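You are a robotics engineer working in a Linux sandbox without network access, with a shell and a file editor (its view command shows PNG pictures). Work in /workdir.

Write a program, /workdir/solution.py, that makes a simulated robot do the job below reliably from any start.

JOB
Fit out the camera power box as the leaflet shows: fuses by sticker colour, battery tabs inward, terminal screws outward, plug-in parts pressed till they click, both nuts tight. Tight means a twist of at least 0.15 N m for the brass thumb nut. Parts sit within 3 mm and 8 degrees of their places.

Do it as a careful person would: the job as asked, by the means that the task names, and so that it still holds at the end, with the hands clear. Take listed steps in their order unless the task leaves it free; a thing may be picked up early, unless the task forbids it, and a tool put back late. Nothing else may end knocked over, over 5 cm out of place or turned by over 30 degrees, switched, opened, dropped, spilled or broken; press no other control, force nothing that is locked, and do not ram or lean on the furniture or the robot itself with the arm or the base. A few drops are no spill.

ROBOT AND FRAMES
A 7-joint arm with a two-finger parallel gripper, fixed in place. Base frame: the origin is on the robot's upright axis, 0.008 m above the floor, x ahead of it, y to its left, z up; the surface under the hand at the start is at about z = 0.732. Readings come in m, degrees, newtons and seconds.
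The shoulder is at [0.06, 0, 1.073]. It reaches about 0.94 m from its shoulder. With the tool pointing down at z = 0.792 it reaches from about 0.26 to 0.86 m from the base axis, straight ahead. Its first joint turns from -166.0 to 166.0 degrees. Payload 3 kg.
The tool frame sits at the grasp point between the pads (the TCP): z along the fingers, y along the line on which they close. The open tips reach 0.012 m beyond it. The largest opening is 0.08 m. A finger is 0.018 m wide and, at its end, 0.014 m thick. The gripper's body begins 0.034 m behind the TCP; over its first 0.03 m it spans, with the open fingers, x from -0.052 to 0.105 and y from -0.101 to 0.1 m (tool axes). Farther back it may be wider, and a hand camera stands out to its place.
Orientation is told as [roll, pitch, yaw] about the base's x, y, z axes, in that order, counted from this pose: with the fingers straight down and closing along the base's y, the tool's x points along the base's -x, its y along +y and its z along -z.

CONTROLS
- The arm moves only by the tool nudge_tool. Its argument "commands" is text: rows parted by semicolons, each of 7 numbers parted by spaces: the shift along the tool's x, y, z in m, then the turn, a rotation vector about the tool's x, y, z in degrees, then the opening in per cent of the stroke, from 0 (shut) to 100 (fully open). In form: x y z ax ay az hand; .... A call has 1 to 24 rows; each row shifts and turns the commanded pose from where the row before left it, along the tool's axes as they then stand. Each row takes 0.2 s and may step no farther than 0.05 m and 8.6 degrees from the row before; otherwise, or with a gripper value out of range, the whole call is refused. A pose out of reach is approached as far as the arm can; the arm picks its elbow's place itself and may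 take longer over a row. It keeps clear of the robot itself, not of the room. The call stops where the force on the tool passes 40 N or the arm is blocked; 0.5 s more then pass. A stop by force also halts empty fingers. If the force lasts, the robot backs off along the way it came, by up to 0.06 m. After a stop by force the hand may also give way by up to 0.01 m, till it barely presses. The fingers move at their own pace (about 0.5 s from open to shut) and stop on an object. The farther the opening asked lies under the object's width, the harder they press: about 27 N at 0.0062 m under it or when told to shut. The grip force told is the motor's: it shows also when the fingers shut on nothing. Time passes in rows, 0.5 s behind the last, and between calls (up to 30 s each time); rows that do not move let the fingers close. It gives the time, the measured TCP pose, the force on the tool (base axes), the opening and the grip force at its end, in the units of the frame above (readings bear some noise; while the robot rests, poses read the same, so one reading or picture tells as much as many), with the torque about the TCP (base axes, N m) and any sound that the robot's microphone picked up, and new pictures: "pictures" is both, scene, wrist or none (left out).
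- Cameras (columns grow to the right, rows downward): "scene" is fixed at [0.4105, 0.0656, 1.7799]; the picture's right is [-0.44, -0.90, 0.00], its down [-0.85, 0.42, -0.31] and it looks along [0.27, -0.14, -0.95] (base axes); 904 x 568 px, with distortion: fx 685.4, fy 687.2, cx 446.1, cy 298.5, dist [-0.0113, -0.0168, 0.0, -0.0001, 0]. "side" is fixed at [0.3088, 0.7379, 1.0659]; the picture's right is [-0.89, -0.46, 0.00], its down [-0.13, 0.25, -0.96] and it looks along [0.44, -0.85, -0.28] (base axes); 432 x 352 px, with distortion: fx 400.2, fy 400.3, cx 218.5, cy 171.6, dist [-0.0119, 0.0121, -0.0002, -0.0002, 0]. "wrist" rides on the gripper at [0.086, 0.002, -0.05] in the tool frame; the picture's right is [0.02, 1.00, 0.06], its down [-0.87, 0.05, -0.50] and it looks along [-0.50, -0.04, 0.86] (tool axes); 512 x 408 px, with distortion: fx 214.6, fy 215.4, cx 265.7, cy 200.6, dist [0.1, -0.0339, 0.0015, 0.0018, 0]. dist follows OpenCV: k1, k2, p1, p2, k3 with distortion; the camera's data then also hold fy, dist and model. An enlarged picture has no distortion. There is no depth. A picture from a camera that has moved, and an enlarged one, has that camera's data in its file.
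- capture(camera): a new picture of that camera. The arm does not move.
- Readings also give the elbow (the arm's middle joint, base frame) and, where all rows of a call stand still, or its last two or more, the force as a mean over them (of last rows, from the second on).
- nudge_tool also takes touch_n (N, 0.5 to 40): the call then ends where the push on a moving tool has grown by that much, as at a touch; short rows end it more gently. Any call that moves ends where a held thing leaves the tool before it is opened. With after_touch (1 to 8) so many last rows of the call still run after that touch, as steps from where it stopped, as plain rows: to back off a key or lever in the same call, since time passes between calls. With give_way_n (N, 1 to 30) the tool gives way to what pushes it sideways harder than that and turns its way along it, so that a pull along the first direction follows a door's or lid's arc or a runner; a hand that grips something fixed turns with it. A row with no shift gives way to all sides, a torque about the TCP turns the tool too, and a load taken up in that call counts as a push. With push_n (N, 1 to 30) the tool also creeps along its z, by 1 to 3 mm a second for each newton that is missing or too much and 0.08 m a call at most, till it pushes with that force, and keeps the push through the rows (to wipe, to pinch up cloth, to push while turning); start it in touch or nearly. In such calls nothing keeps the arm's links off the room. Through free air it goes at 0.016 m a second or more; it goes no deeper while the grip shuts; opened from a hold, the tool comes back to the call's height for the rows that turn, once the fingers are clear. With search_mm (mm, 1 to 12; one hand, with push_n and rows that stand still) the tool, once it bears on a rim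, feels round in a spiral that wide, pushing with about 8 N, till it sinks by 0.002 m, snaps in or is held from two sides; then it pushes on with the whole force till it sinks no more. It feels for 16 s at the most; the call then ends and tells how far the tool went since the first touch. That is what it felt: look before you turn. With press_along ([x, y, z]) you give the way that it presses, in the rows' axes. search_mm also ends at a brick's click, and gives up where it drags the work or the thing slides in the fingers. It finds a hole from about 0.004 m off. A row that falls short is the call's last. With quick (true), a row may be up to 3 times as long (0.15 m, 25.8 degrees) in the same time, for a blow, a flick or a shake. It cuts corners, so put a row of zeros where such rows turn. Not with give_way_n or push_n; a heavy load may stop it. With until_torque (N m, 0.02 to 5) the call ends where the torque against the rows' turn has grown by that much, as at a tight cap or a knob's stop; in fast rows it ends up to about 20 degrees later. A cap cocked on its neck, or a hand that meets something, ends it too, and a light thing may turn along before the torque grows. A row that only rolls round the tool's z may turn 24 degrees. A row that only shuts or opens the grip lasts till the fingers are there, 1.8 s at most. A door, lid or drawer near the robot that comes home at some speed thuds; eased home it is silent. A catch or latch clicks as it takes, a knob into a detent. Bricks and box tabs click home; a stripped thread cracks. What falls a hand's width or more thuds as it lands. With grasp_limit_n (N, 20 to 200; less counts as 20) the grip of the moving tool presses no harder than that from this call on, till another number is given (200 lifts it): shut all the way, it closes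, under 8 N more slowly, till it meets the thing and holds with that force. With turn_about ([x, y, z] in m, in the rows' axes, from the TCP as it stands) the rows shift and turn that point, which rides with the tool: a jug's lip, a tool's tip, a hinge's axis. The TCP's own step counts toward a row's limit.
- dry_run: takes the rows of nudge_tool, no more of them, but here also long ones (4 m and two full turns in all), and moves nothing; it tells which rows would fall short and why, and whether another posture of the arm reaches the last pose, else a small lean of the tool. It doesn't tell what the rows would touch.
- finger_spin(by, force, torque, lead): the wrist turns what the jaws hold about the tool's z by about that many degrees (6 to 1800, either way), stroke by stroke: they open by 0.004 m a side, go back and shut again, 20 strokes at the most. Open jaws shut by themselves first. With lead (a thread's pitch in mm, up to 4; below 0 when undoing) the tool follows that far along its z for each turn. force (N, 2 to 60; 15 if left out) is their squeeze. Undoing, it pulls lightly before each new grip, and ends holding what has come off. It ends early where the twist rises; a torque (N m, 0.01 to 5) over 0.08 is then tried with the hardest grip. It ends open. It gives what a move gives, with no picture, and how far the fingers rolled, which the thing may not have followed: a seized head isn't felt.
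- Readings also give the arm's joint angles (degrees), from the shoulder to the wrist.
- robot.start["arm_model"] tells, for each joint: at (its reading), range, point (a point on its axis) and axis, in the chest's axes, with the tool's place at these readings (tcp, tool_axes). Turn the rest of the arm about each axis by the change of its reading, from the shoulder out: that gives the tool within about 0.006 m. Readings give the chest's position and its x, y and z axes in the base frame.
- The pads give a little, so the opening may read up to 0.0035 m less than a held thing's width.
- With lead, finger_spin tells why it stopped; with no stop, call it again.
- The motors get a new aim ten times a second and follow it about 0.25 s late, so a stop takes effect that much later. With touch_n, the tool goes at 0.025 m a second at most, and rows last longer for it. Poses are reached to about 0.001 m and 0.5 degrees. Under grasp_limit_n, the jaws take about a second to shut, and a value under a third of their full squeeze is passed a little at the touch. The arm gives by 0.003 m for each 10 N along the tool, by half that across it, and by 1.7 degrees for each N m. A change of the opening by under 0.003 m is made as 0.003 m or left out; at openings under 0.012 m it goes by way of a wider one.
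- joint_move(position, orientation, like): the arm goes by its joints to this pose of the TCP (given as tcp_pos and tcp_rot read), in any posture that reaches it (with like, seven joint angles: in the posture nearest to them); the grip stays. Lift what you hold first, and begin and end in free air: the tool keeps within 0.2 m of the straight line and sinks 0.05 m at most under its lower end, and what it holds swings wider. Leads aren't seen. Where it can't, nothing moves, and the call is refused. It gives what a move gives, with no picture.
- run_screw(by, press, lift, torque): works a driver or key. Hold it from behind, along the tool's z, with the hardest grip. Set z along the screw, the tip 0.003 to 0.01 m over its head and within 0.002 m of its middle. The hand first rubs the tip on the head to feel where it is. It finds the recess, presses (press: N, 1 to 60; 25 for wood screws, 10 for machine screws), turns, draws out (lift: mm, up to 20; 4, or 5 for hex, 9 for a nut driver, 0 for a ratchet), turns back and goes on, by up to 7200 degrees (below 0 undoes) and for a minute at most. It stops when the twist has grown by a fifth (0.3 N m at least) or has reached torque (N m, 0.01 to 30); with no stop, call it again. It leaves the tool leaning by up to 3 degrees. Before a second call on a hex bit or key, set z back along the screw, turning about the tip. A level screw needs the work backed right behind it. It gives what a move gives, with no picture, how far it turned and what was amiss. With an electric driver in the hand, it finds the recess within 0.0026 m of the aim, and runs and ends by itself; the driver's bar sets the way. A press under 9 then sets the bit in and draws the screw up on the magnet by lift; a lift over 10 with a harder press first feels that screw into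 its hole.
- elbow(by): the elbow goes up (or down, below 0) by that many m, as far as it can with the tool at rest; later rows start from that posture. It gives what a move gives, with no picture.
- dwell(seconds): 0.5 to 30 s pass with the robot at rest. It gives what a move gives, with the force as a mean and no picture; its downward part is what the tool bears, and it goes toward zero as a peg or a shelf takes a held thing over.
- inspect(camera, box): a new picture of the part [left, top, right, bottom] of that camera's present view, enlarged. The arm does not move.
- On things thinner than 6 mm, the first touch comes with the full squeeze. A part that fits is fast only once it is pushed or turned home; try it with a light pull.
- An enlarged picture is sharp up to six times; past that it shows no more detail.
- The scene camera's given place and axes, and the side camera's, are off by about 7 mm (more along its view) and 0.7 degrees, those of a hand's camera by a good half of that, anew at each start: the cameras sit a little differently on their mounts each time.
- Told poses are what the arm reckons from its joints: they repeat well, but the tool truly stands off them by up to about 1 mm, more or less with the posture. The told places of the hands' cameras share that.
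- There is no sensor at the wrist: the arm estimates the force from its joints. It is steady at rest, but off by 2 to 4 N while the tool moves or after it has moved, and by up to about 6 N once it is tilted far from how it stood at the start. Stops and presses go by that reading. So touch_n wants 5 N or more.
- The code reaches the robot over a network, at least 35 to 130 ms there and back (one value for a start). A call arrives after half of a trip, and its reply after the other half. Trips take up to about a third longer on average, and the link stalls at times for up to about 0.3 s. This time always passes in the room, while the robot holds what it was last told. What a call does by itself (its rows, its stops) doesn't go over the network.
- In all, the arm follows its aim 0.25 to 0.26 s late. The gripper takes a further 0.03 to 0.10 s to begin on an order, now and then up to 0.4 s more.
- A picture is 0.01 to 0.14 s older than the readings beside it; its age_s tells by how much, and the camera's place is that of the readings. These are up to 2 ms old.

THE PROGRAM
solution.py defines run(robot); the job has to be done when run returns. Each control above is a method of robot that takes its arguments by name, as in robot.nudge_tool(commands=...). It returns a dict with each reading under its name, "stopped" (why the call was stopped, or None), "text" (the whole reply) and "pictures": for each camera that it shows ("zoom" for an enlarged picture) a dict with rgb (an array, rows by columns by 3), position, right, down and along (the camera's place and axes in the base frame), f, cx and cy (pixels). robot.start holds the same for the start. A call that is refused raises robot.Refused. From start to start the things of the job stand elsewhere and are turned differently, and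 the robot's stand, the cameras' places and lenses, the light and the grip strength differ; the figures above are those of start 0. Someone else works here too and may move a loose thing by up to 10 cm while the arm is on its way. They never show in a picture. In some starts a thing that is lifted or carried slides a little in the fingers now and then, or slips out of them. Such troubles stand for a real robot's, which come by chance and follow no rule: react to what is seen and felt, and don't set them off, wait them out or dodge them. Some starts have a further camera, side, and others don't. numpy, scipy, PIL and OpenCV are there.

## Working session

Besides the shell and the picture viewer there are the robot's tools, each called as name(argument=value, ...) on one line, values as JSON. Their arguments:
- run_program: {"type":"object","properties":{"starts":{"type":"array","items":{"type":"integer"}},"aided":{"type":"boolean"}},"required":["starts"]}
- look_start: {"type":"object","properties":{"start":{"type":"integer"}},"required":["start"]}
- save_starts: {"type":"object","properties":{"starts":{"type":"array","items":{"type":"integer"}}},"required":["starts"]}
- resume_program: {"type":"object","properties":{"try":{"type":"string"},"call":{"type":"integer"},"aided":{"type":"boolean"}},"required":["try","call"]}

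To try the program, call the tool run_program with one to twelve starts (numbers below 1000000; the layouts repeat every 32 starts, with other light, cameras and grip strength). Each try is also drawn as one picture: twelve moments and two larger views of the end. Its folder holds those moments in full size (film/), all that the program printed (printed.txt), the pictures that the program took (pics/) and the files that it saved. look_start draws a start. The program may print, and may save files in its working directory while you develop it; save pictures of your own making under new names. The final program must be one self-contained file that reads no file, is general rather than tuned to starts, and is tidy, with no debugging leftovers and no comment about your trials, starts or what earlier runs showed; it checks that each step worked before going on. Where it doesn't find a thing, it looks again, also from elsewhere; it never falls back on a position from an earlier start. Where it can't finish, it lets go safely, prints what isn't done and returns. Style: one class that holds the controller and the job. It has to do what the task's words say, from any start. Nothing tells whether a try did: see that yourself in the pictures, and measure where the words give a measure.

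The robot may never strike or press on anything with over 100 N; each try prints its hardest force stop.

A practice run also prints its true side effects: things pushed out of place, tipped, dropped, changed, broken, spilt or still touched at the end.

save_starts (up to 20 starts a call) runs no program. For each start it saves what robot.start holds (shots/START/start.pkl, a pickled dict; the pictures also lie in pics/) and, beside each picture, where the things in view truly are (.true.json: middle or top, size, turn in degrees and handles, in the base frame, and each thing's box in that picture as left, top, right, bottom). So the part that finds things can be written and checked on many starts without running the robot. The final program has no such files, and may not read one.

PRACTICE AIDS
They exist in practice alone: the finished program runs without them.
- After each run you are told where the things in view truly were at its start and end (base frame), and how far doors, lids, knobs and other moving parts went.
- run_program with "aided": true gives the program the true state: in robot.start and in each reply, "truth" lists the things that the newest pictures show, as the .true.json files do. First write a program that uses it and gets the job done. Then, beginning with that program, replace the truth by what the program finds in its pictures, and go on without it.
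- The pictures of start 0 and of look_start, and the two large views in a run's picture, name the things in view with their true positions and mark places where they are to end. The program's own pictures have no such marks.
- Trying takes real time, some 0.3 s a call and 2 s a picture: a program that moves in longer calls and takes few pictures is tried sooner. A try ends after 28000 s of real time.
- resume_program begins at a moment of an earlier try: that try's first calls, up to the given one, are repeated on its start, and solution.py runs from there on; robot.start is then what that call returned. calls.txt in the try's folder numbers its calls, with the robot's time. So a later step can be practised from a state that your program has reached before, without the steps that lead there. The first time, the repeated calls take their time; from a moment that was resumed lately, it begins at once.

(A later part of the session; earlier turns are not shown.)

```bash
cd /workdir && cat s/50_plan.py s/05_kit.py
```

```text
    # -------------------------------------------------------------------------- planning a move

    def grip_attitudes(self, part, askew):
        """Tool axes that close on two opposite faces, or askew to them, each with the faces' normal and a cost."""
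        up, normals = upmost(part.frame), []
        blades = part.frame[:3, 2] * (part.kind.shape == 'fuse')
        for axis in (part.frame @ part.kind.alike)[:, :3, :3].swapaxes(1, 2).reshape(-1, 3):
            new = all(abs(axis @ other) < 0.99 for other in normals)
            if new and abs(axis @ up) < 0.05 and (askew or abs(axis @ blades) < 0.5):
                normals += [axis, -axis]
        yaws = (0,) if part.kind.shape == 'nut' else (0, 15, -15, 25, -25, 33, -33, 44)
        rolls = (0, 8, -8, 13, -13) + (() if part.kind.large and self.on_mat(part) else (18, -18, 25, -25))
        if askew:
            skews, tilts = list(itertools.product(yaws, rolls))[1:], (-34, -26, -14, 0, 14, 28, 40, 50)
        else:
            skews, tilts = [(0, 0)], (-40, -36, -32, -24, -16, -8, 0, 8, 16, 24, 35, 45, 48, 50, 52, 55, 58)
        for normal, (yaw, roll), tilt in itertools.product(normals, skews, tilts):
            axes = np.column_stack([np.cross(normal, -up), normal, -up]) @ rot(Z * yaw) @ rot(X * roll) @ rot(Y * tilt)
            if axes[2, 2] < -0.5 and part.kind.half @ np.abs(normal @ part.frame[:3, :3]) < 35:
                yield axes, normal, 0.004 * abs(tilt) + 0.006 * abs(yaw) + 0.02 * abs(roll) + 0.4 * abs(normal @ blades)

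    def grips(self, part, askew):
        """Ways to take the part with enough of the pads on it, each with the pose in which the pads then hold it."""
        kind, up, middle = part.kind, upmost(part.frame), part.frame[:3, 3]
        hull = kind.hull.clip((-12, -99, -99), (12, 99, 99)) if kind.large else kind.hull
        hull = apply(part.frame, hull) - middle
        top, height = (hull @ up).max(), np.ptp(hull @ up)
        depths = np.array([*(height - np.array([0.7, 1.4, 2.4])), 5, 6, 7, 9, 11, 14, 19, 25, 31, 37, 43])
        depths = depths[(depths > 2) & (depths < min(50 if askew else 20, height - 0.6 + 30 * norm(up[:2])))]
        shares = np.array([0, 0.25, -0.25, 0.5, -0.5, 0.8, -0.8, 1.2, -1.2])[:7 if kind.large else 3 if askew else 9]
        rows = [np.zeros(0, GRIP)]
        for axes, normal, cost in self.grip_attitudes(part, askew):
            closing, sideways, lengthwise = axes[:, 1], unit(np.cross(up, axes[:, 1])), np.cross(up, normal)
            width, inward = np.ptp(hull @ closing), np.cross(closing, sideways)
            inward *= -np.sign(inward @ up)
            centring = closing * ((hull @ closing).max() - width / 2)
            if kind.large:
                width = (np.ptp(hull @ normal) + 24 * norm(np.cross(normal, closing))) / (normal @ closing)
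            if width > 76:
                continue
            pad = PAD @ axes.T
            over_tip = pad @ up - (corners(hand_blocks(width + 4)[:2]) @ axes.T @ up).min()
            sunk = over_tip < np.maximum(depths, over_tip.min() + 1)[:, None]
            slides = shares[:, None] * lengthwise * (kind.half @ np.abs(lengthwise @ part.frame[:3, :3]))
            deep = (top - depths + over_tip[0] - pad[0] @ up) / (inward @ up)
            places = deep[:, None] * inward - (sunk @ pad @ sideways / sunk.sum(1))[:, None] * sideways
            places = (places[:, None] + slides).reshape(-1, 3)
            across = kind.half @ np.abs(normal @ part.frame[:3, :3])
            on_part = (np.abs((places[:, None] + pad) @ part.frame[:3, :3]) < kind.half).all(-1)
            on_part &= (places[:, None] + pad) @ up + across * abs(closing @ up) < top
            area = on_part.mean(1) * 17.5 * 19
            lever = np.abs((places + on_part @ pad / np.maximum(on_part.sum(1), 1)[:, None]) @ lengthwise)
            face = min(300, 4 * kind.half.prod() / across)
            merit = np.sqrt(np.minimum(area / face, 0.8)) - 0.025 * lever - cost
            tools = pose(places + middle + centring, axes)
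            holds = pose(axes=rot(swing(normal @ axes, Y))) @ inv(tools) @ part.frame
            merit -= 0.4 * ~reachable(tools)
            firm = (area > 0.17 * face) & (lever < (3.5 if kind.shape == 'nut' else np.inf))
            good = np.flatnonzero(firm & reachable(tools, FULL_STRETCH - (1 if askew else 6)))
            rows.append(np.array([(tools[i], holds[i], width, width, lever[i], merit[i]) for i in good], GRIP))
        return np.concatenate(rows)

    def mishaps_at(self, tools):
        """How often something has gone wrong near each of these tool poses."""
        apart = np.abs(tools[:, None] - np.reshape(self.mishaps, (-1, 4, 4)))
        return np.sum((norm(apart[..., :3, 3]) < 20) & (apart[..., :3, :3] < 0.3).all((2, 3)), 1)

    def room_for(self, tools, widths, obstacles):
        """For each tool pose, a merit for the room around the hand (-inf without any) and the opening to use."""
        hands = np.repeat(join([hand_blocks(3.4), hand_blocks(8.4)[:4], hand_blocks(13)[:4]])[None], len(tools), 0)
        hands[:, :, 1, 3] += np.sign(hands[:, :, 1, 3]) * widths[:, None] / 2
        spare = clearance(moved(tools, hands), obstacles, 6.0) - (MARGINS + 2 * MARGINS[:4])
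        roomy = (spare[:, 9:13] > 0).all(1) * (1 + (spare[:, 13:] > 0).all(1))
        mishaps = self.mishaps_at(tools)
        merit = 0.11 * roomy + 0.1 * spare[:, :2].min(1, initial=2) + 0.05 * spare[:, 2:7].min(1, initial=3)
        merit += 0.05 * np.minimum(spare[:, 8], 3) - 0.5 * mishaps
        opening = widths + np.array([3.6, 5.0, 8.5])[np.minimum(roomy, 2 - mishaps % 2)]
        return np.where((spare[:, :9] > 0).all(1), merit, -np.inf), np.minimum(opening, 80)

    @staticmethod
    def turns_needed(kind, frame):
        """How many quarter turns between the fingers it takes to get the part upright."""
        up = max((variant[2, :3] for variant in frame @ kind.alike), key=lambda axis: axis[2])
        if abs(up[2]) > 0.7:
            return 0 if up[2] > 0 else 2
        return 1 if np.ptp(kind.hull @ unit(np.cross(up, Z))) < 71 else 2

    def free_spots(self, part, parking):
        """Two places on the bare table in front of the mat, with room to work on the part or only to park it."""
        near, pull, spacing = (self.in_box(300, -180, TABLE), 1, 50) if parking else (part.frame[:3, 3], 0.1, 140)
        rows = np.array([[-180], [-210], [-240]]) - 30 * part.kind.large
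        spots = self.in_box(np.arange(-330, 400, 30), rows, TABLE).reshape(-1, 3)
        cost = pull * norm(spots - near) + np.abs(norm((spots - SHOULDER)[:, :2]) - 530)
        for other in self.loose_parts([part]):
            cost += 5 * np.maximum(0, spacing + other.kind.half.max() - norm(spots - other.frame[:3, 3]))
        first = spots[cost.argmin()]
        return [first, spots[(cost + 1000 * (norm(spots - first) < 100)).argmin()]]

    def table_places(self, kind, spots, turns, tips=(0,)):
        """Steady poses on the table from which that many turns are still to go.

        A lying part is best taken again when its top points 60 degrees to one side of the robot.
        """
        places = []
        for (rank, spot), yaw in itertools.product(enumerate(spots), (0, 30, 60)):
            for axes in rot(Z * (bearing(spot - SHOULDER) + yaw)) @ CUBE_TURNS:
                on_edge = kind.shape in ('fuse', 'strap') and np.ptp(kind.hull @ axes[2]) > 9
                if self.turns_needed(kind, pose(axes=axes)) == turns and not on_edge:
                    merit = -abs(axes[:, 2] @ unit((spot - SHOULDER) * (1, 1, 0)) + 0.5) - 0.2 * rank
                    for tipped in (rot(axis * tip) @ axes for tip in tips for axis in axes.T[:3 if tip else 1]):
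                        places.append((pose(spot - Z * (kind.hull @ tipped[2]).min(), tipped), merit))
        return places

    def holder_places(self, kind):
        """Poses of a fuse that stands in a holder, upright or leaning a little."""
        foot, holders = pose(Z * kind.half[2]), SOCKETS['fuse holder'] if kind.shape == 'fuse' else []
        rims = [self.mat @ pose(np.array([x, y, rim]) * self.scale) for x, y, _, _, rim in holders]
        return [(rim @ pose(axes=rot(Z * yaw) @ rot(X * lean)) @ foot, -0.02 * abs(lean))
                for rim in rims for yaw in (90, -90) for lean in (0, 4, -4, 8, -8)]

    def best_pair(self, grips, places, obstacles):
        """The best of these grips on a part and of these places for it, or None if none go together."""
        best, in_part = None, inv(grips['hold'])
        for place, merit in sorted(places, key=lambda entry: -entry[1]) if len(grips) else ():
            tools = place @ in_part
            merits = grips['merit'] + merit - 0.004 * angle(tools[:, :3, 2], -Z)
            chosen = np.flatnonzero((tools[:, 2, 2] < -0.5) & (merits + 0.7 > (best.merit if best else -np.inf)))
            chosen = chosen[reachable(tools[chosen])]
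            if len(chosen):
                room, openings = self.room_for(tools[chosen], grips['width'][chosen], obstacles)
                room += merits[chosen] - 0.0002 * np.abs(heading(tools[chosen])[1] - heading(grips['tool'][chosen])[1])
                if room.max() > (best.merit if best else -np.inf):
                    top = room.argmax()
                    best = Record(index=chosen[top], place=place, merit=room[top], release=openings[top])
        return best

    @staticmethod
    def under(part, obstacles):
        """The obstacles with the ground no higher than the part, which tells best how high it lies."""
        obstacles, ground = obstacles.copy(), obstacles[:, :2, 4].min(1) > 40
        obstacles[ground, 2, 3] += np.clip(clearance(part.blocks, obstacles[ground]).min(), -2, 0)
        return obstacles

    def free_grips(self, part, askew, obstacles):
        """The grips for which the hand has room."""
        grips = self.grips(part, askew)
        for batch in np.array_split(grips, len(grips) // 2000 + 1):
            room, batch['opening'] = self.room_for(batch['tool'], batch['width'], obstacles)
            room[clearance(moved(batch['tool'], hand_blocks(0)[4:]), part.blocks).min(1, initial=9) < 1] = -np.inf
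            batch['merit'] += room
        return grips[(grips['merit'] > -np.inf) & (self.mishaps_at(grips['tool']) < 2)]

    def way_out(self, part, obstacles):
        """Level motions that slide a hemmed-in part, bit by bit, to where the fingers have room round it."""
        middle = part.frame[:3, 3]
        foot = np.append(middle[:2], apply(part.frame, part.kind.hull)[:, 2].min())
        raised = obstacles[bounds(obstacles)[1][2] > foot[2] + 2.5]
        grid = np.stack(np.mgrid[-120:121:3, -120:121:3, -90:91:15], -1)
        motions = pose(middle + grid * (1, 1, 0), rot(grid[0, 0] * Z)) @ pose(-middle)
        start = tuple(np.array(grid.shape[:3]) // 2)
        room = clearance(moved(motions, part.blocks), raised, 6.0).min(-1)
        feet = moved(pose(foot + grid[:, :, :1] * (1, 1, 0)), block(0, 0, 1, 1, 0, 1))
        borne = clearance(feet, obstacles)[..., 0] < 2.5
        cost = 4 * np.exp(-room.clip(-5) / 1.5) + 10 * ~ndimage.minimum_filter(borne, 5)
        cost[(room < min(room[start], 0) - 1) | ~borne] = np.inf
        level = levelled(part.frame)
        lying = Record(kind=part.kind, frame=pose(foot - Z * (part.kind.hull @ level[2, :3]).min(), level))
        final, free, grips = np.full(cost.shape, np.inf), borne & (room > 3), self.grips(lying, False)
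        for axis in range(3):
            alike = grips[np.abs(grips['hold'][:, 1, axis]) > 0.9]
            for grip in alike[np.argsort(alike['merit'])[-1:]]:
                tools = motions[free] @ grip['tool']
                spare = clearance(moved(tools, hand_blocks(grip['width'])[:6]), raised, 8.0).min(1, initial=8)
                penalty = 4 * (8 - spare) + 50 * self.mishaps_at(tools) + 50 * (norm(tools[:, :2, 3]) > 830)
                final[free] = np.minimum(final[free], np.where(spare > 2.5, penalty, np.inf))
        return motions[cheapest_way(cost, final, start)]

    def plan_drag(self, part, obstacles, openings):
        """A drag under the end of a rubber pad that takes the part as far as it can on its way out, or None."""
        motions, hull = self.way_out(part, obstacles), apply(part.frame, part.kind.hull)
        top = hull[:, 2].max()
        crown = pose(np.append(hull[hull[:, 2] > top - 3, :2].mean(0), top - 1), spins(24) @ DOWN)
        offsets = np.array(list(itertools.product((0, -4, 4, -8, 8), (0, -2, 2, -4, 4, -6, 6), [-12])))
        drags = []
        for opening in openings:
            tools = (crown[:, None] @ pose(offsets + Y * (opening / 2 + (opening > SHUT)))).reshape(-1, 4, 4)
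            merit = -np.tile(norm(offsets * (0.4, 0.8, 0)), 24) - 0.5 * np.sqrt(opening) - 20 * self.mishaps_at(tools)
            spare = np.where(merit > -40, 4.0, 0)
            for count, motion in enumerate(motions):
                ends = motion @ tools[spare > 0]
                room = (clearance(moved(ends, hand_blocks(opening)), obstacles, 8.0) - MARGINS).min(1, initial=4)
                spare[spare > 0] = np.minimum(spare[spare > 0], room * reachable(ends))
                if count and spare.max() > 0:
                    best = np.argmax(np.where(spare > 0, merit + spare, -np.inf))
                    drags.append(Record(goal='drag', tool=tools[best], path=motions[:count + 1] @ tools[best],
                                        hold=inv(tools[best]) @ part.frame, place=motion @ part.frame, opening=opening,
                                        merit=merit[best] + spare[best] + count))
        return max(drags, key=lambda drag: drag.merit, default=None)

    @staticmethod
    def fit_to_install(kind, grips):
        """Whether each grip holds the part from above, by its middle and by the faces that its seat leaves free."""
        straight = np.abs(grips['hold'][:, 2, 2]) > (0.999 if kind.shape == 'nut' else 0.98)
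        faces = np.abs(grips['hold'][:, 1, :3]) @ {'terminal': X, 'fuse': Y}.get(kind.shape, X + Y) > 0.9
        return straight & faces & (grips['lever'] < (0.3 * kind.half[0] if kind.large else 1.5))

    def is_threaded(self, part):
        """Whether the part is a nut on a stud, which would take the box along if it were lifted."""
        offsets = [(part.frame - step.seat)[:3, 3] for step in self.steps if step.kind.shape == 'nut']
        return part.kind.shape == 'nut' and norm(offsets).min() < 8

    def plan(self, part, step=None, ignore=()):
        """The move that brings the part nearest to its seat: into it, upright, or to a free spot of the table."""
        kind, obstacles = part.kind, join([self.obstacles([part, *ignore]), self.keep_out])
        if self.is_threaded(part):
            return None
        spots = self.free_spots(part, step is None)
        in_the_way = join(other.blocks for other in self.loose_parts([part, *ignore]))
        rests = [('table', self.table_places(kind, spots, turns)) for turns in range(3)]
        tips = (55, -55, 64, -64) if kind.shape in ('fuse', 'strap') else (12, -12, 22, -22)
        tipped = ('table', self.table_places(kind, spots[:1], int(kind.shape != 'strap'), tips))
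        for askew, openings in ((False, [SHUT]), (True, [22.0, 45.0, 80.0])):
            grips = self.free_grips(part, askew, self.under(part, obstacles))
            stages = [rests[self.turns_needed(kind, part.frame)]]
            if step and not askew:
                seats = [(seat, 0) for seat in step.seat @ kind.alike]
                stages = [('seat', seats), ('holder', self.holder_places(kind))]
            stages += [*rests[:2], tipped, rests[2]]
            for goal, places in stages:
                usable = self.fit_to_install(kind, grips) | (goal != 'seat')
                places = [entry for entry in places if clearance(moved(entry[0], kind.blocks), in_the_way).min() > 0.5]
                move = self.best_pair(grips[usable], places, obstacles)
                if move:
                    grip = grips[usable][move.index]
                    return Record(goal=goal, askew=askew, place=move.place, release=move.release,
                                  **dict(zip(GRIP.names, grip)))
            drag = None if kind.large else self.plan_drag(part, self.under(part, obstacles), openings)
            if drag:
                return drag
        return None

def refine(views, frames, edges, tolerances, free=np.eye(6)):
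    """Pull each pose onto the pictures' edges. The columns of free are the allowed shifts and turns."""
    damping = np.diag(np.repeat([0.02, 0.02 * np.mean(edges[:, 0] ** 2)], 3))
    for tolerance in tolerances:
        arms = edges[:, 0] @ frames[:, :3, :3].swapaxes(1, 2)
        matrix, pull = damping, 0
        for view in views:
            match = match_edges(view, frames, edges)
            slopes = np.concatenate([match.across, np.cross(arms, match.across)], -1)
            weights = match.weight / (1 + (match.distance / tolerance) ** 2) ** 2
            weighted = (slopes * weights[..., None]).swapaxes(1, 2)
            matrix, pull = matrix + weighted @ slopes, pull + weighted @ match.error[..., None]
        step = np.linalg.solve(free.T @ matrix @ free, free.T @ pull)[..., 0] @ free.T
        frames = pose(frames[:, :3, 3] + step[:, :3], rot(np.degrees(step[:, 3:])) @ frames[:, :3, :3])
    return frames


def edge_support(views, frames, edges, covers=None, tolerance=3.5):
    """The share of a model's edges that the pictures bear out; covers lists the blocks that may hide them."""
    found, expected = 0, 2.0
    for view in views:
        match = match_edges(view, frames, edges)
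        for weight, frame, blocks in zip(match.weight, frames, covers or ()):
            weight[hidden(apply(frame, edges[:, 0]), view.eye[:3, 3], join([blocks, view.fingers]))] = 0
        found = found + np.sum(match.weight * np.exp(-(match.distance / tolerance) ** 2), 1)
        expected = expected + match.weight.sum(1)
    return found / expected


def best_distinct(frames, scores, count):
    chosen = []
    for frame in frames[np.argsort(-scores)]:
        if all(norm(frame[:3, 3] - other[:3, 3]) > 1 or np.abs(frame[:3, :3].T @ other[:3, :3]).max(0).min() < 0.99
               for other in chosen):
            chosen.append(frame)
            if len(chosen) == count:
                break
    return np.array(chosen)


# ------------------------------------------------------------------------------ the kit

COLUMNS = (np.arange(6) - 2.5) * 34.0
TABLE, MAT, FLOOR, RIM, STUD_TOP = -23.8, -13.8, -10.4, 16.0, 61.5
STUDS = ((51.0, 95.3), (173.0, 95.3))
MAT_AREA, BOX_AREA, BOARD = (39.5, 41.7, 837.4, 326.6), (40, 43.5, 320.4, 200.4), (36.9, -2.55, 289.55, 91.95)
STICKER = (24.26, 14.21)
MAT_COLOUR = (-0.29, 0, -0.08)

# Sockets, holders and the strap's rails as x, y, outer width, outer depth and the height of the rim.
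SOCKETS = {
    'supply': [(-48.0, 95.2, 107.0, 57.0, -2.3)],
    'battery': [(112.0, 95.4, 104.35, 50.5, 1.7)],
    'relay': [(152.0, -1.6, 32.8, 32.8, 7.7)],
    'fuse': [(x, 21.55, 10.0, 23.5, 9.6) for x in COLUMNS],
    'terminal': [(x, -22.5, 19.0, 12.9, 8.7) for x in COLUMNS],
    'fuse holder': [(-159.8 - 36.95 * i, 23.6, 10.6, 23.8, -5.9) for i in range(6)],
    'terminal holder': [(-159.8 - 36.95 * i, -56.3, 21.5, 15.6, -5.2) for i in range(6)],
}
RAILS = [(x, 7.0, 9.0, 46.0, -5.8) for x in (286, 376)]

# The middles of the wide pictures that cover the mat and the table round it.
SURVEY = ((310, 80), (300, -90), (30, 30), (30, -170), (-260, -120), (-260, 90))
OUTSKIRTS = ((-480, 60), (-460, -200), (-150, -280), (220, -280), (500, -180))

# Where to try a part that does not go in at once, along its own x and y.
TRIALS = ((0, 0), (0, 1.2), (0, -1.2), (1.2, 0), (-1.2, 0), (1, 1), (-1, -1), (1, -1), (-1, 1), (0, 2.4), (0, -2.4))
NUT_TORQUE = 0.2

GRIP = np.dtype([('tool', float, (4, 4)), ('hold', float, (4, 4)), ('width', float), ('opening', float),
                 ('lever', float), ('merit', float)])
FLIPS = rot([(0, 0, 0), (0, 0, 180), (180, 0, 0), (0, 180, 0)])
CUBE_TURNS = Rotation.create_group('O').as_matrix()


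def without(parts, others):
    return [part for part in parts if all(part is not other for other in others)]


def part_kind(name, colour, scale, blocks, alike, turns=FLIPS, marks=(), edges=None, details=()):
    """A part, upright about the middle of its first block.

    turns leave that block as it is, alike leave the whole part as it is, and marks (colour, point,
    normal) tell the turns apart.
    """
    blocks = join(blocks)
    spacing = blocks[0, :, 4].max() / 3.5
    core = block_edges(blocks[:1], 1.7 * spacing) if edges is None else edges
    hull = corners(blocks) if edges is None else np.concatenate([edges, *details])[:, 0]
    edges = np.concatenate([block_edges(blocks, 0.7 * spacing) if edges is None else edges, *details])
    half = blocks[0, :, 4] * (0.5 if name == 'nut' else 0.75)
    spots = np.array([(corner * np.where(axis, blocks[0, :, 4], half), corner * axis)
                      for corner in CORNERS for axis in np.eye(3)])
    sizes = np.array([[scale], [1], [1], [1]])
    return Record(name=name, shape=name.split()[-1], colour=colour, blocks=scaled(blocks, scale),
                  alike=pose(axes=alike), turns=pose(axes=turns),
                  core=core * sizes, edges=edges * sizes, spots=spots * sizes[:2],
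                  marks=[(mark[0], np.array([mark[1:]], float) * sizes[:2]) for mark in marks],
                  hull=hull * scale, half=blocks[0, :, 4] * scale, large=blocks[0, 0, 4] > 30)


def kit(scale):
    """The kinds of part by name."""
    fuse = [block(0, 0, 17.9, 3.8, -6.25, 6.25), block(0, 0, 18.9, 4.8, 4.65, 6.25),
            block(-4.6, 0, 4.9, 0.7, -12.45, -6.25), block(4.6, 0, 4.9, 0.7, -12.45, -6.25)]
    holes = [outline_edges(circle(x, 0, 3.6, 8), 4 * s, 9, s * Z) for x in (-61, 61) for s in (-1, 1)]
    ends = [line_edges(np.array([72, -9, 4]), np.array([72, 9, 4]), (X, Z), 4) @ turn for turn in FLIPS]
    nut_rims = [outline_edges(circle(0, 0, 12), 5 * s, 9, s * Z) for s in (-1, 1)] + [flank_edges(12, -5, 5, 16)]
    nut_details = [outline_edges(circle(0, 0, radius, 12), z, 9, np.sign(z) * Z)
                   for radius, z in ((3.3, 5), (3.3, -10.5), (7, -10.5))] + [flank_edges(7, -10.5, -5, 12)]
    terminal = [block(0, 0, 15.2, 14.6, -7.35, 7.35), block(0, 0, 13.7, 7.5, -15.3, -7.35)]
    ports = [outline_edges(rectangle(x, 1.4, 4.5, 6.6), 7.45, 2.2) for x in (-3.8, 3.8)]
    screws = [outline_edges(circle(x, 0.6, 2.75, 8), 7.6, 9) @ rot(X * -90) for x in (-3.8, 3.8)]
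    screw_side = [(colour, (x, s * 7.6, 0.6), s * Y)
                  for colour, s in (('not green', -1), ('green', 1)) for x in (-3.8, 3.8)]
    tabs = [(colour, (s * x, -15, 25.8), Z) for colour, s in (('by red', -1), ('by blue', 1)) for x in (37, 42)]
    kinds = [
        part_kind('supply', 'grey', scale, [block(0, 0, 99.5, 50.4, -14.7, 14.7)], spins(2),
                  marks=[('ink', (x, y, 14.7), Z) for x in (-39, 0, 39) for y in (-13, 0, 13)]),
        part_kind('battery', 'black', scale, [block(0, 0, 96.4, 42.6, -25.8, 25.8)], spins(1), marks=tabs),
        part_kind('strap', 'grey', scale, [block(0, 0, 144, 19.5, -4, 4)], FLIPS, details=holes + ends),
        part_kind('nut', 'amber', scale, [block(0, 0, 23.4, 23.4, -5, 5), block(0, 0, 11, 11, -10.5, -5)], spins(12),
                  turns=FLIPS[::2], edges=np.concatenate(nut_rims), details=nut_details),
        part_kind('relay', 'amber', scale, [block(0, 0, 25.6, 25.6, -13.8, 13.8)], spins(4), turns=CUBE_TURNS,
                  marks=[('ink', turn @ (7.6, 0, 13.8), Z) for turn in spins(4)]),
        part_kind('terminal', 'green', scale, terminal, spins(1), turns=CUBE_TURNS,
                  details=ports + screws, marks=screw_side),
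    ] + [part_kind(f'{name} fuse', colour, scale, fuse, spins(2))
         for name, colour in (('orange', 'amber'), ('red', 'red'), ('purple', 'purple'))]
    return {kind.name: kind for kind in kinds}


def inner_points(kind, frames):
    return (CORNERS * kind.half * (0.6, 0.4, 0.4)) @ frames[:, :3, :3].swapaxes(1, 2) + frames[:, None, :3, 3]


def socket_blocks(*names):
    return [frame_blocks(x, y, width, depth, MAT, top, 3.2 if 'fuse' in name else 1.5)
            for name in names for x, y, width, depth, top in SOCKETS[name]]


def mat_blocks():
    """The table, and the mat with its holders and rails."""
    blocks = [block(0, 0, 3000, 2000, TABLE - 60, TABLE), block(*MAT_AREA, TABLE - 20, MAT)]
    blocks += [block(*outline, MAT, top) for *outline, top in RAILS]
    return join(blocks + socket_blocks('fuse holder', 'terminal holder'))


def box_blocks():
    """The box with its board, studs and sockets."""
    blocks = [block(*BOX_AREA, TABLE, FLOOR), frame_blocks(*BOX_AREA, TABLE, RIM, 3.4), block(*BOARD, TABLE, 0)]
    blocks += [join([block(x, y, 10, 10, FLOOR, 40.4), block(x, y, 6, 6, 40.4, STUD_TOP)]) for x, y in STUDS]
    return join(blocks + socket_blocks('supply', 'battery', 'relay', 'fuse', 'terminal'))


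def board_edges():
    """The outlines by which the box is placed: stickers, terminal sockets, battery tray and board."""
    outlines = [(x, 0, *STICKER, 0) for x in COLUMNS] + SOCKETS['terminal'] + SOCKETS['battery'] + [(*BOARD, -0.4)]
    return np.concatenate([outline_edges(rectangle(*shape), z, 4 if shape[2] < 30 else 9) for *shape, z in outlines])


def keep_out_blocks():
    """Room for the leaflet, the bin, the wall and a shelf on it."""
    return join([moved(pose((30, 210, TABLE), rot(X * 60)), block(0, 160, 560, 320, -10, 0)),
                 block(668, 205, 400, 410, TABLE, 90), block(0, 450, 3000, 100, TABLE, 800),
                 block(0, 250, 3000, 500, 550, 800)])
```

```bash
cd /workdir && for d in runs/048_* runs/049_* runs/051_*; do echo "== $d"; awk '/MOVE nut.*seat/{f=1} /MOVE relay/{f=0} f' $d/log.txt | grep -E "feel_in|spin|!!|BOX" | sed -E 's/^[0-9]+ +//; s/feel_in/FI/; s/ +/ /g' | cut -c1-70 | grep -vE "spin 70|BOX" | tr '\n' '|' | cut -c1-420; echo; done
```

```text
== runs/048_start48
FI True calls 6 [0.3 0.1 0.2] [0.7 1.4 1.6]|spin 900 ['900.0'] []|spin 900 ['900.0'] []|FI True calls 6 [ 0.3 -0.2 0.5] [ 0.1 1.2 -0.8]|spin 900 ['900.0'] []|spin 900 ['900.0'] []|

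== runs/048_start49
FI False calls 23 [1.7 1.4 6. ] [ 0.4 0.3 -1.2]|!! Trying again: the nut did not go in|FI True calls 4 [-0.2 -0.3 1.3] [-0.2 0.4 -0.3]|spin 900 ['900.0'] []|spin 900 ['900.0'] []|FI True calls 6 [ 0.2 -0.3 0.7] [ 0.6 0.5 -1.4]|spin 900 ['900.0'] []|spin 900 ['900.0'] []|

== runs/048_start50
FI True calls 5 [0.4 0.1 0.2] [-1.1 -2.5 0.7]|spin 900 ['900.0'] []|spin 900 ['900.0'] []|FI True calls 6 [ 0.7 -0.3 -0. ] [-0.8 0.1 0.3]|spin 900 ['900.0'] []|spin 900 ['900.0'] []|

== runs/048_start51
FI True calls 3 [-0.5 -0.1 -0.2] [-1.1 -0.6 0.1]|spin 900 ['900.0'] []|spin 900 ['900.0'] []|!! Trying again: the nut slipped out of the fingers|!! Trying again: the nut slipped out of the fingers|!! Trying again: the fingers did not take the nut|!! Trying again: the fingers did not take the nut|FI True calls 5 [ 0.1 -0.3 -0.1] [-2.3 -2.6 2. ]|spin 900 ['900.0'] []|spin 900 ['900.0'] []|

== runs/048_start52
FI True calls 6 [-0.1 0.4 -0.6] [-1.3 -1.7 1.3]|spin 900 ['900.0'] []|spin 900 ['900.0'] []|!! Trying again: the nut slipped out of the fingers|FI True calls 3 [ 0. -0.2 -0.8] [-2. 0.3 0.6]|spin 900 ['900.0'] []|spin 900 ['900.0'] []|

== runs/048_start53
FI True calls 6 [-0. 0.1 -0.7] [ 1. -1. -1.]|spin 900 ['900.0'] []|spin 900 ['900.0'] []|FI True calls 3 [ 0.3 0.1 -0.6] [ 1.2 1.2 -0.3]|spin 900 ['900.0'] []|spin 900 ['900.0'] []|

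== runs/048_start66
FI True calls 6 [ 0.1 0.3 -0.3] [ 0.8 -0.2 1. ]|spin 900 ['900.0'] []|spin 900 ['900.0'] []|FI True calls 6 [-0. 0.2 -0.5] [0.9 0.3 1.3]|spin 900 ['900.0'] []|spin 900 ['900.0'] []|

== runs/048_start78
FI True calls 3 [-0.2 0.2 0.6] [-1.1 1.2 -0.1]|spin 900 ['900.0'] []|spin 900 ['900.0'] []|FI True calls 6 [-0.3 -0.5 1.3] [ 1.7 0.6 -1.7]|spin 900 ['900.0'] []|spin 900 ['900.0'] []|

== runs/049_start64
FI True calls 4 [ 0.9 0. -1.2] [ 0.6 -0.6 0.9]|spin 900 ['900.0'] []|spin 900 ['674.0'] []|!! Trying again: the hand met something on its way down|!! Trying again: the nut slipped out of the fingers|!! Trying again: the nut is no longer where it was|FI True calls 6 [ 0.1 0.6 -0.6] [2.2 0.8 0.8]|spin 900 ['130.0'] ['stopped: the grip shut on nothing']|spin 900 ['0.0'] ['stopped: the jaws are shut, and hold nothing']|!

== runs/049_start65
FI True calls 6 [-0.1 0.6 -0.3] [ 2.2 -0.7 -0.5]|spin 900 ['900.0'] []|spin 900 ['900.0'] []|FI True calls 5 [ 0.3 0.2 -0.6] [-0.8 0.2 -1. ]|spin 900 ['900.0'] []|spin 900 ['900.0'] []|

== runs/049_start67
FI True calls 6 [-0.1 0.2 0.4] [ 3.7 2.9 -2.3]|spin 900 ['900.0'] []|spin 900 ['900.0'] []|FI True calls 6 [-0.1 -0. 0.6] [ 0.5 0. -2. ]|spin 900 ['900.0'] []|spin 900 ['900.0'] []|

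== runs/049_start68
FI True calls 6 [ 0.2 0.5 -1.2] [ 1.9 1.3 -1.4]|spin 900 ['900.0'] []|spin 900 ['900.0'] []|FI True calls 3 [ 0.3 0.4 -0.7] [0. 0. 0.6]|spin 900 ['900.0'] []|spin 900 ['900.0'] []|

== runs/049_start69
FI True calls 4 [ 0.1 0.3 -0.3] [-0.5 -0.3 0. ]|spin 900 ['900.0'] []|spin 900 ['900.0'] []|FI True calls 4 [ 0.7 -0.4 -0.5] [ 0. -0.7 -0.3]|spin 900 ['900.0'] []|spin 900 ['900.0'] []|

== runs/049_start70
FI True calls 6 [0.3 0.4 1.8] [-0.6 1.1 -0.1]|spin 900 ['900.0'] []|spin 900 ['900.0'] []|FI True calls 4 [-0.1 0.2 1.1] [0.9 0.3 1. ]|spin 900 ['900.0'] []|spin 900 ['900.0'] []|

== runs/049_start71
FI True calls 4 [ 0.2 -0.3 -0.1] [-0.3 1.6 0.7]|spin 900 ['900.0'] []|spin 900 ['900.0'] []|FI True calls 4 [0.1 0. 0.1] [-1.2 0.1 1.3]|spin 900 ['900.0'] []|spin 900 ['900.0'] []|

== runs/049_start72
FI True calls 6 [-0.2 0. 0.4] [-1.2 -0.3 0.2]|spin 900 ['900.0'] []|spin 900 ['900.0'] []|FI True calls 4 [ 0.3 -0.1 0.4] [-0.4 -0.6 0.1]|spin 900 ['900.0'] []|spin 900 ['900.0'] []|

== runs/049_start73
FI True calls 4 [-0.2 0.7 0.3] [-0.9 1.4 0. ]|spin 900 ['900.0'] []|spin 900 ['900.0'] []|FI True calls 3 [0.3 0.2 1.3] [-1.4 0.5 0.9]|spin 900 ['900.0'] []|spin 900 ['900.0'] []|

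== runs/049_start74
FI True calls 6 [ 0.1 -0.2 -0.3] [ 2.5 -0.5 4.3]|spin 900 ['900.0'] []|spin 900 ['900.0'] []|FI True calls 6 [-0.1 -0.1 -0.5] [1.7 1.1 3.3]|spin 900 ['900.0'] []|spin 900 ['900.0'] []|

== runs/049_start75
FI False calls 23 [1. 0.4 7.7] [ 0.7 0.3 -0.3]|!! Trying again: the nut did not go in|FI True calls 6 [ 0.3 -0.1 -0.5] [ 2.6 -0.1 -1. ]|spin 900 ['900.0'] []|spin 900 ['900.0'] []|FI True calls 5 [ 0.2 -0.3 -0.4] [1.9 0.4 0. ]|spin 900 ['900.0'] []|spin 900 ['900.0'] []|

== runs/049_start76
FI True calls 3 [-0. 0.1 0.5] [-0.2 -0.9 2.9]|spin 900 ['900.0'] []|spin 900 ['900.0'] []|!! Trying again: the nut slipped out of the fingers|FI True calls 6 [-0.1 0.4 1. ] [-0.6 -1.3 2. ]|spin 900 ['900.0'] []|spin 900 ['900.0'] []|

== runs/051_start64
FI True calls 6 [ 1.2 0.9 -1.5] [ 5.4 -3.3 -2. ]|spin 900 ['140.0'] ['stopped: the grip shut on nothing']|spin 900 ['0.0'] ['stopped: the jaws are shut, and hold nothing']|!! Trying again: the nut is no longer where it was|!! Trying again: the hand met something on its way down|!! Trying again: the hand met something on its way down|!! Trying again: the hand met something on its way down|!! Trying again: the hand met
```

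```bash
cd /workdir && head -40 runs/051_start64/log.txt | cut -c1-200; ls runs/051_start64 | head -30; ls runs/051_start64/pics | head -30; grep -n -B14 -A8 "674" runs/049_start64/log.txt | cut -c1-180 | head -50
```

```text
264   study [51. 95. 60.] nut 0.56 up [-0.0, 0.0, 1.0] moved [-1.  11.4  1.5] 6
268   BOX [8.69, 6.63] 6.02 0.76
268 done True
272   BOX2 [0.51, 0.01] 0.05 0.64
276   BOX [-0.02, -0.16] -0.0 0.79
280   study [ 398. -164.   -5.] nut 0.78 up [0.0, 0.0, 1.0] moved [-0.1  0.1 -0. ] 8
280 MOVE nut [ 398. -164.   -5.] seat t-0/r-0>t-0/r-0 cx o8,8 [173.  95.  60.] t=622
291   feel_in True calls 6 [ 1.2  0.9 -1.5] [ 5.4 -3.3 -2. ]
292     spin 900 ['140.0'] ['stopped: the grip shut on nothing']
293     spin 900 ['0.0'] ['stopped: the jaws are shut, and hold nothing']
297   study [173.  95.  60.] nut 0.00 
301   study [173.  95.  60.] nut 0.00 
301 !! Trying again: the nut is no longer where it was
305   BOX [-0.08, -0.29] -0.1 0.80
305 search
311   study [187.  64.  -4.] nut 0.54 up [-1.0, -0.09, 0.03]
321 search end, missing []
325   BOX [0.18, 0.22] 0.01 0.78
329   study [184.  60.   2.] nut 0.52 up [0.09, -1.0, 0.03] moved [ 0.3 -0.2  0. ] 1
329 MOVE nut [184.  60.   2.] table t-29/r1>t-24/r-0 cz o5,8 [ 240. -180.  -12.] t=710
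331   gap 20.1 for 15.0 short [ 0.2  1.2 48.1] [-1.1  1.2  3.6]
331 !! Trying again: the hand met something on its way down
336   BOX [-0.2, -0.09] 0.0 0.80
336 search
348 search end, missing []
352   BOX [-0.18, 0.16] -0.0 0.79
356   study [185.  59.   2.] nut 0.53 up [-0.97, -0.25, 0.02] moved [-0.1 -0.   0.9] 9
356 MOVE nut [185.  59.   3.] table t30/r-1>t16/r0 cz o5,8 [ 240. -180.  -12.] t=749
358   gap 19.8 for 15.0 short [ 0.7  1.2 44.1] [-0.7  0.7  2.2]
358 !! Trying again: the hand met something on its way down
363   BOX [0.17, -0.23] -0.01 0.79
363 search
375 search end, missing []
379   BOX [0.14, 0.04] -0.01 0.80
383   study [184.  60.   3.] nut 0.52 up [0.07, -1.0, 0.02] moved [ 0.1  0.3 -0.2] 10
383 MOVE nut [184.  60.   3.] table t-36/r1>t-32/r0 cz o5,8 [ 240. -180.  -12.] t=787
385   gap 19.8 for 15.0 short [-0.4  0.9 47.5] [-1.4  1.4  2.1]
385 !! Trying again: the hand met something on its way down
390   BOX [-0.01, -0.02] 0.01 0.79
390 search
0264_study.pkl
0272_state.pkl
0297_study.pkl
0301_study.pkl
0311_study.pkl
0321_state.pkl
0329_study.pkl
0331_short.pkl
0348_state.pkl
0356_study.pkl
0358_short.pkl
0375_state.pkl
0383_study.pkl
0385_short.pkl
0404_state.pkl
0412_study.pkl
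0414_short.pkl
0433_state.pkl
0453_state.pkl
0461_study.pkl
0463_short.pkl
0482_state.pkl
0490_study.pkl
0492_short.pkl
0511_state.pkl
0519_study.pkl
0521_short.pkl
0538_state.pkl
0546_study.pkl
0548_short.pkl
327_zoom.json
327_zoom.png
329_zoom.json
329_zoom.png
331_zoom.json
331_zoom.png
333_zoom.json
333_zoom.png
335_zoom.json
335_zoom.png
337_zoom.json
337_zoom.png
339_zoom.json
339_zoom.png
341_zoom.json
341_zoom.png
343_zoom.json
343_zoom.png
346_zoom.json
346_zoom.png
348_zoom.json
348_zoom.png
364_zoom.json
364_zoom.png
366_zoom.json
366_zoom.png
368_zoom.json
368_zoom.png
370_zoom.json
370_zoom.png
46-226   feel_in True calls 6 [0.  0.3 1.8] [-0.6  0.3  3.1]
47-232   study [112.  96.  17.] battery 0.66 up [0.0, 0.0, 1.0] moved [-0.3 -0.1 -1.6] 1
48-232   DONE battery [-0.2  0.1  0.2] 0.7
49-236   BOX [0.1, -0.15] -0.0 0.80
50-242   study [346.  -3.  -3.] strap 0.81 up [-0.0, 0.0, 1.0] moved [-0.1 -0.2  0.2] 0
51-242 MOVE strap [346.  -4.  -3.] seat t0/r0>t0/r-0 cy o8,8 [112.  95.  45.] t=386
52-254   feel_in True calls 6 [0.6 0.3 0. ] [-1.6  0.5  4.6]
53-260   study [113.  96.  45.] strap 0.69 up [0.0, 0.0, 1.0] moved [-0.   0.  -0.1] 0
54-260   DONE strap [ 0.6  0.3 -0. ] 0.1
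55-264   BOX [-0.12, 0.34] 0.0 0.79
56-268   study [300. -84.  -4.] nut 0.73 up [-0.0, 0.0, 1.0] moved [-0.1 -0.  -0. ] 1
57-268 MOVE nut [300. -84.  -4.] seat t-0/r-0>t-0/r-0 cx o8,8 [51. 95. 60.] t=425
58-277   feel_in True calls 4 [ 0.9  0.  -1.2] [ 0.6 -0.6  0.9]
59-278     spin 900 ['900.0'] []
60:280     spin 900 ['674.0'] []
61-284   study [51. 95. 60.] nut 0.63 up [0.0, -0.0, 1.0] moved [-0.9 11.1  1.8] 9
62-288   study [ 50. 107.  62.] nut 0.63 up [0.0, -0.0, 1.0] moved [ 0.  -0.4 -0.6] 7
63-288   NOT SEATED nut [-0.8 10.7  1.2] 2.5
64-288 MOVE nut [ 50. 106.  61.] seat t0/r0>t0/r0 cy o8,8 [51. 95. 60.] t=597
65-295 !! Trying again: the hand met something on its way down
66-303   BOX [-6.31, -4.28] -4.21 0.00
67-303 search
68-309   study [236.  48.  -1.] relay 0.00 
```

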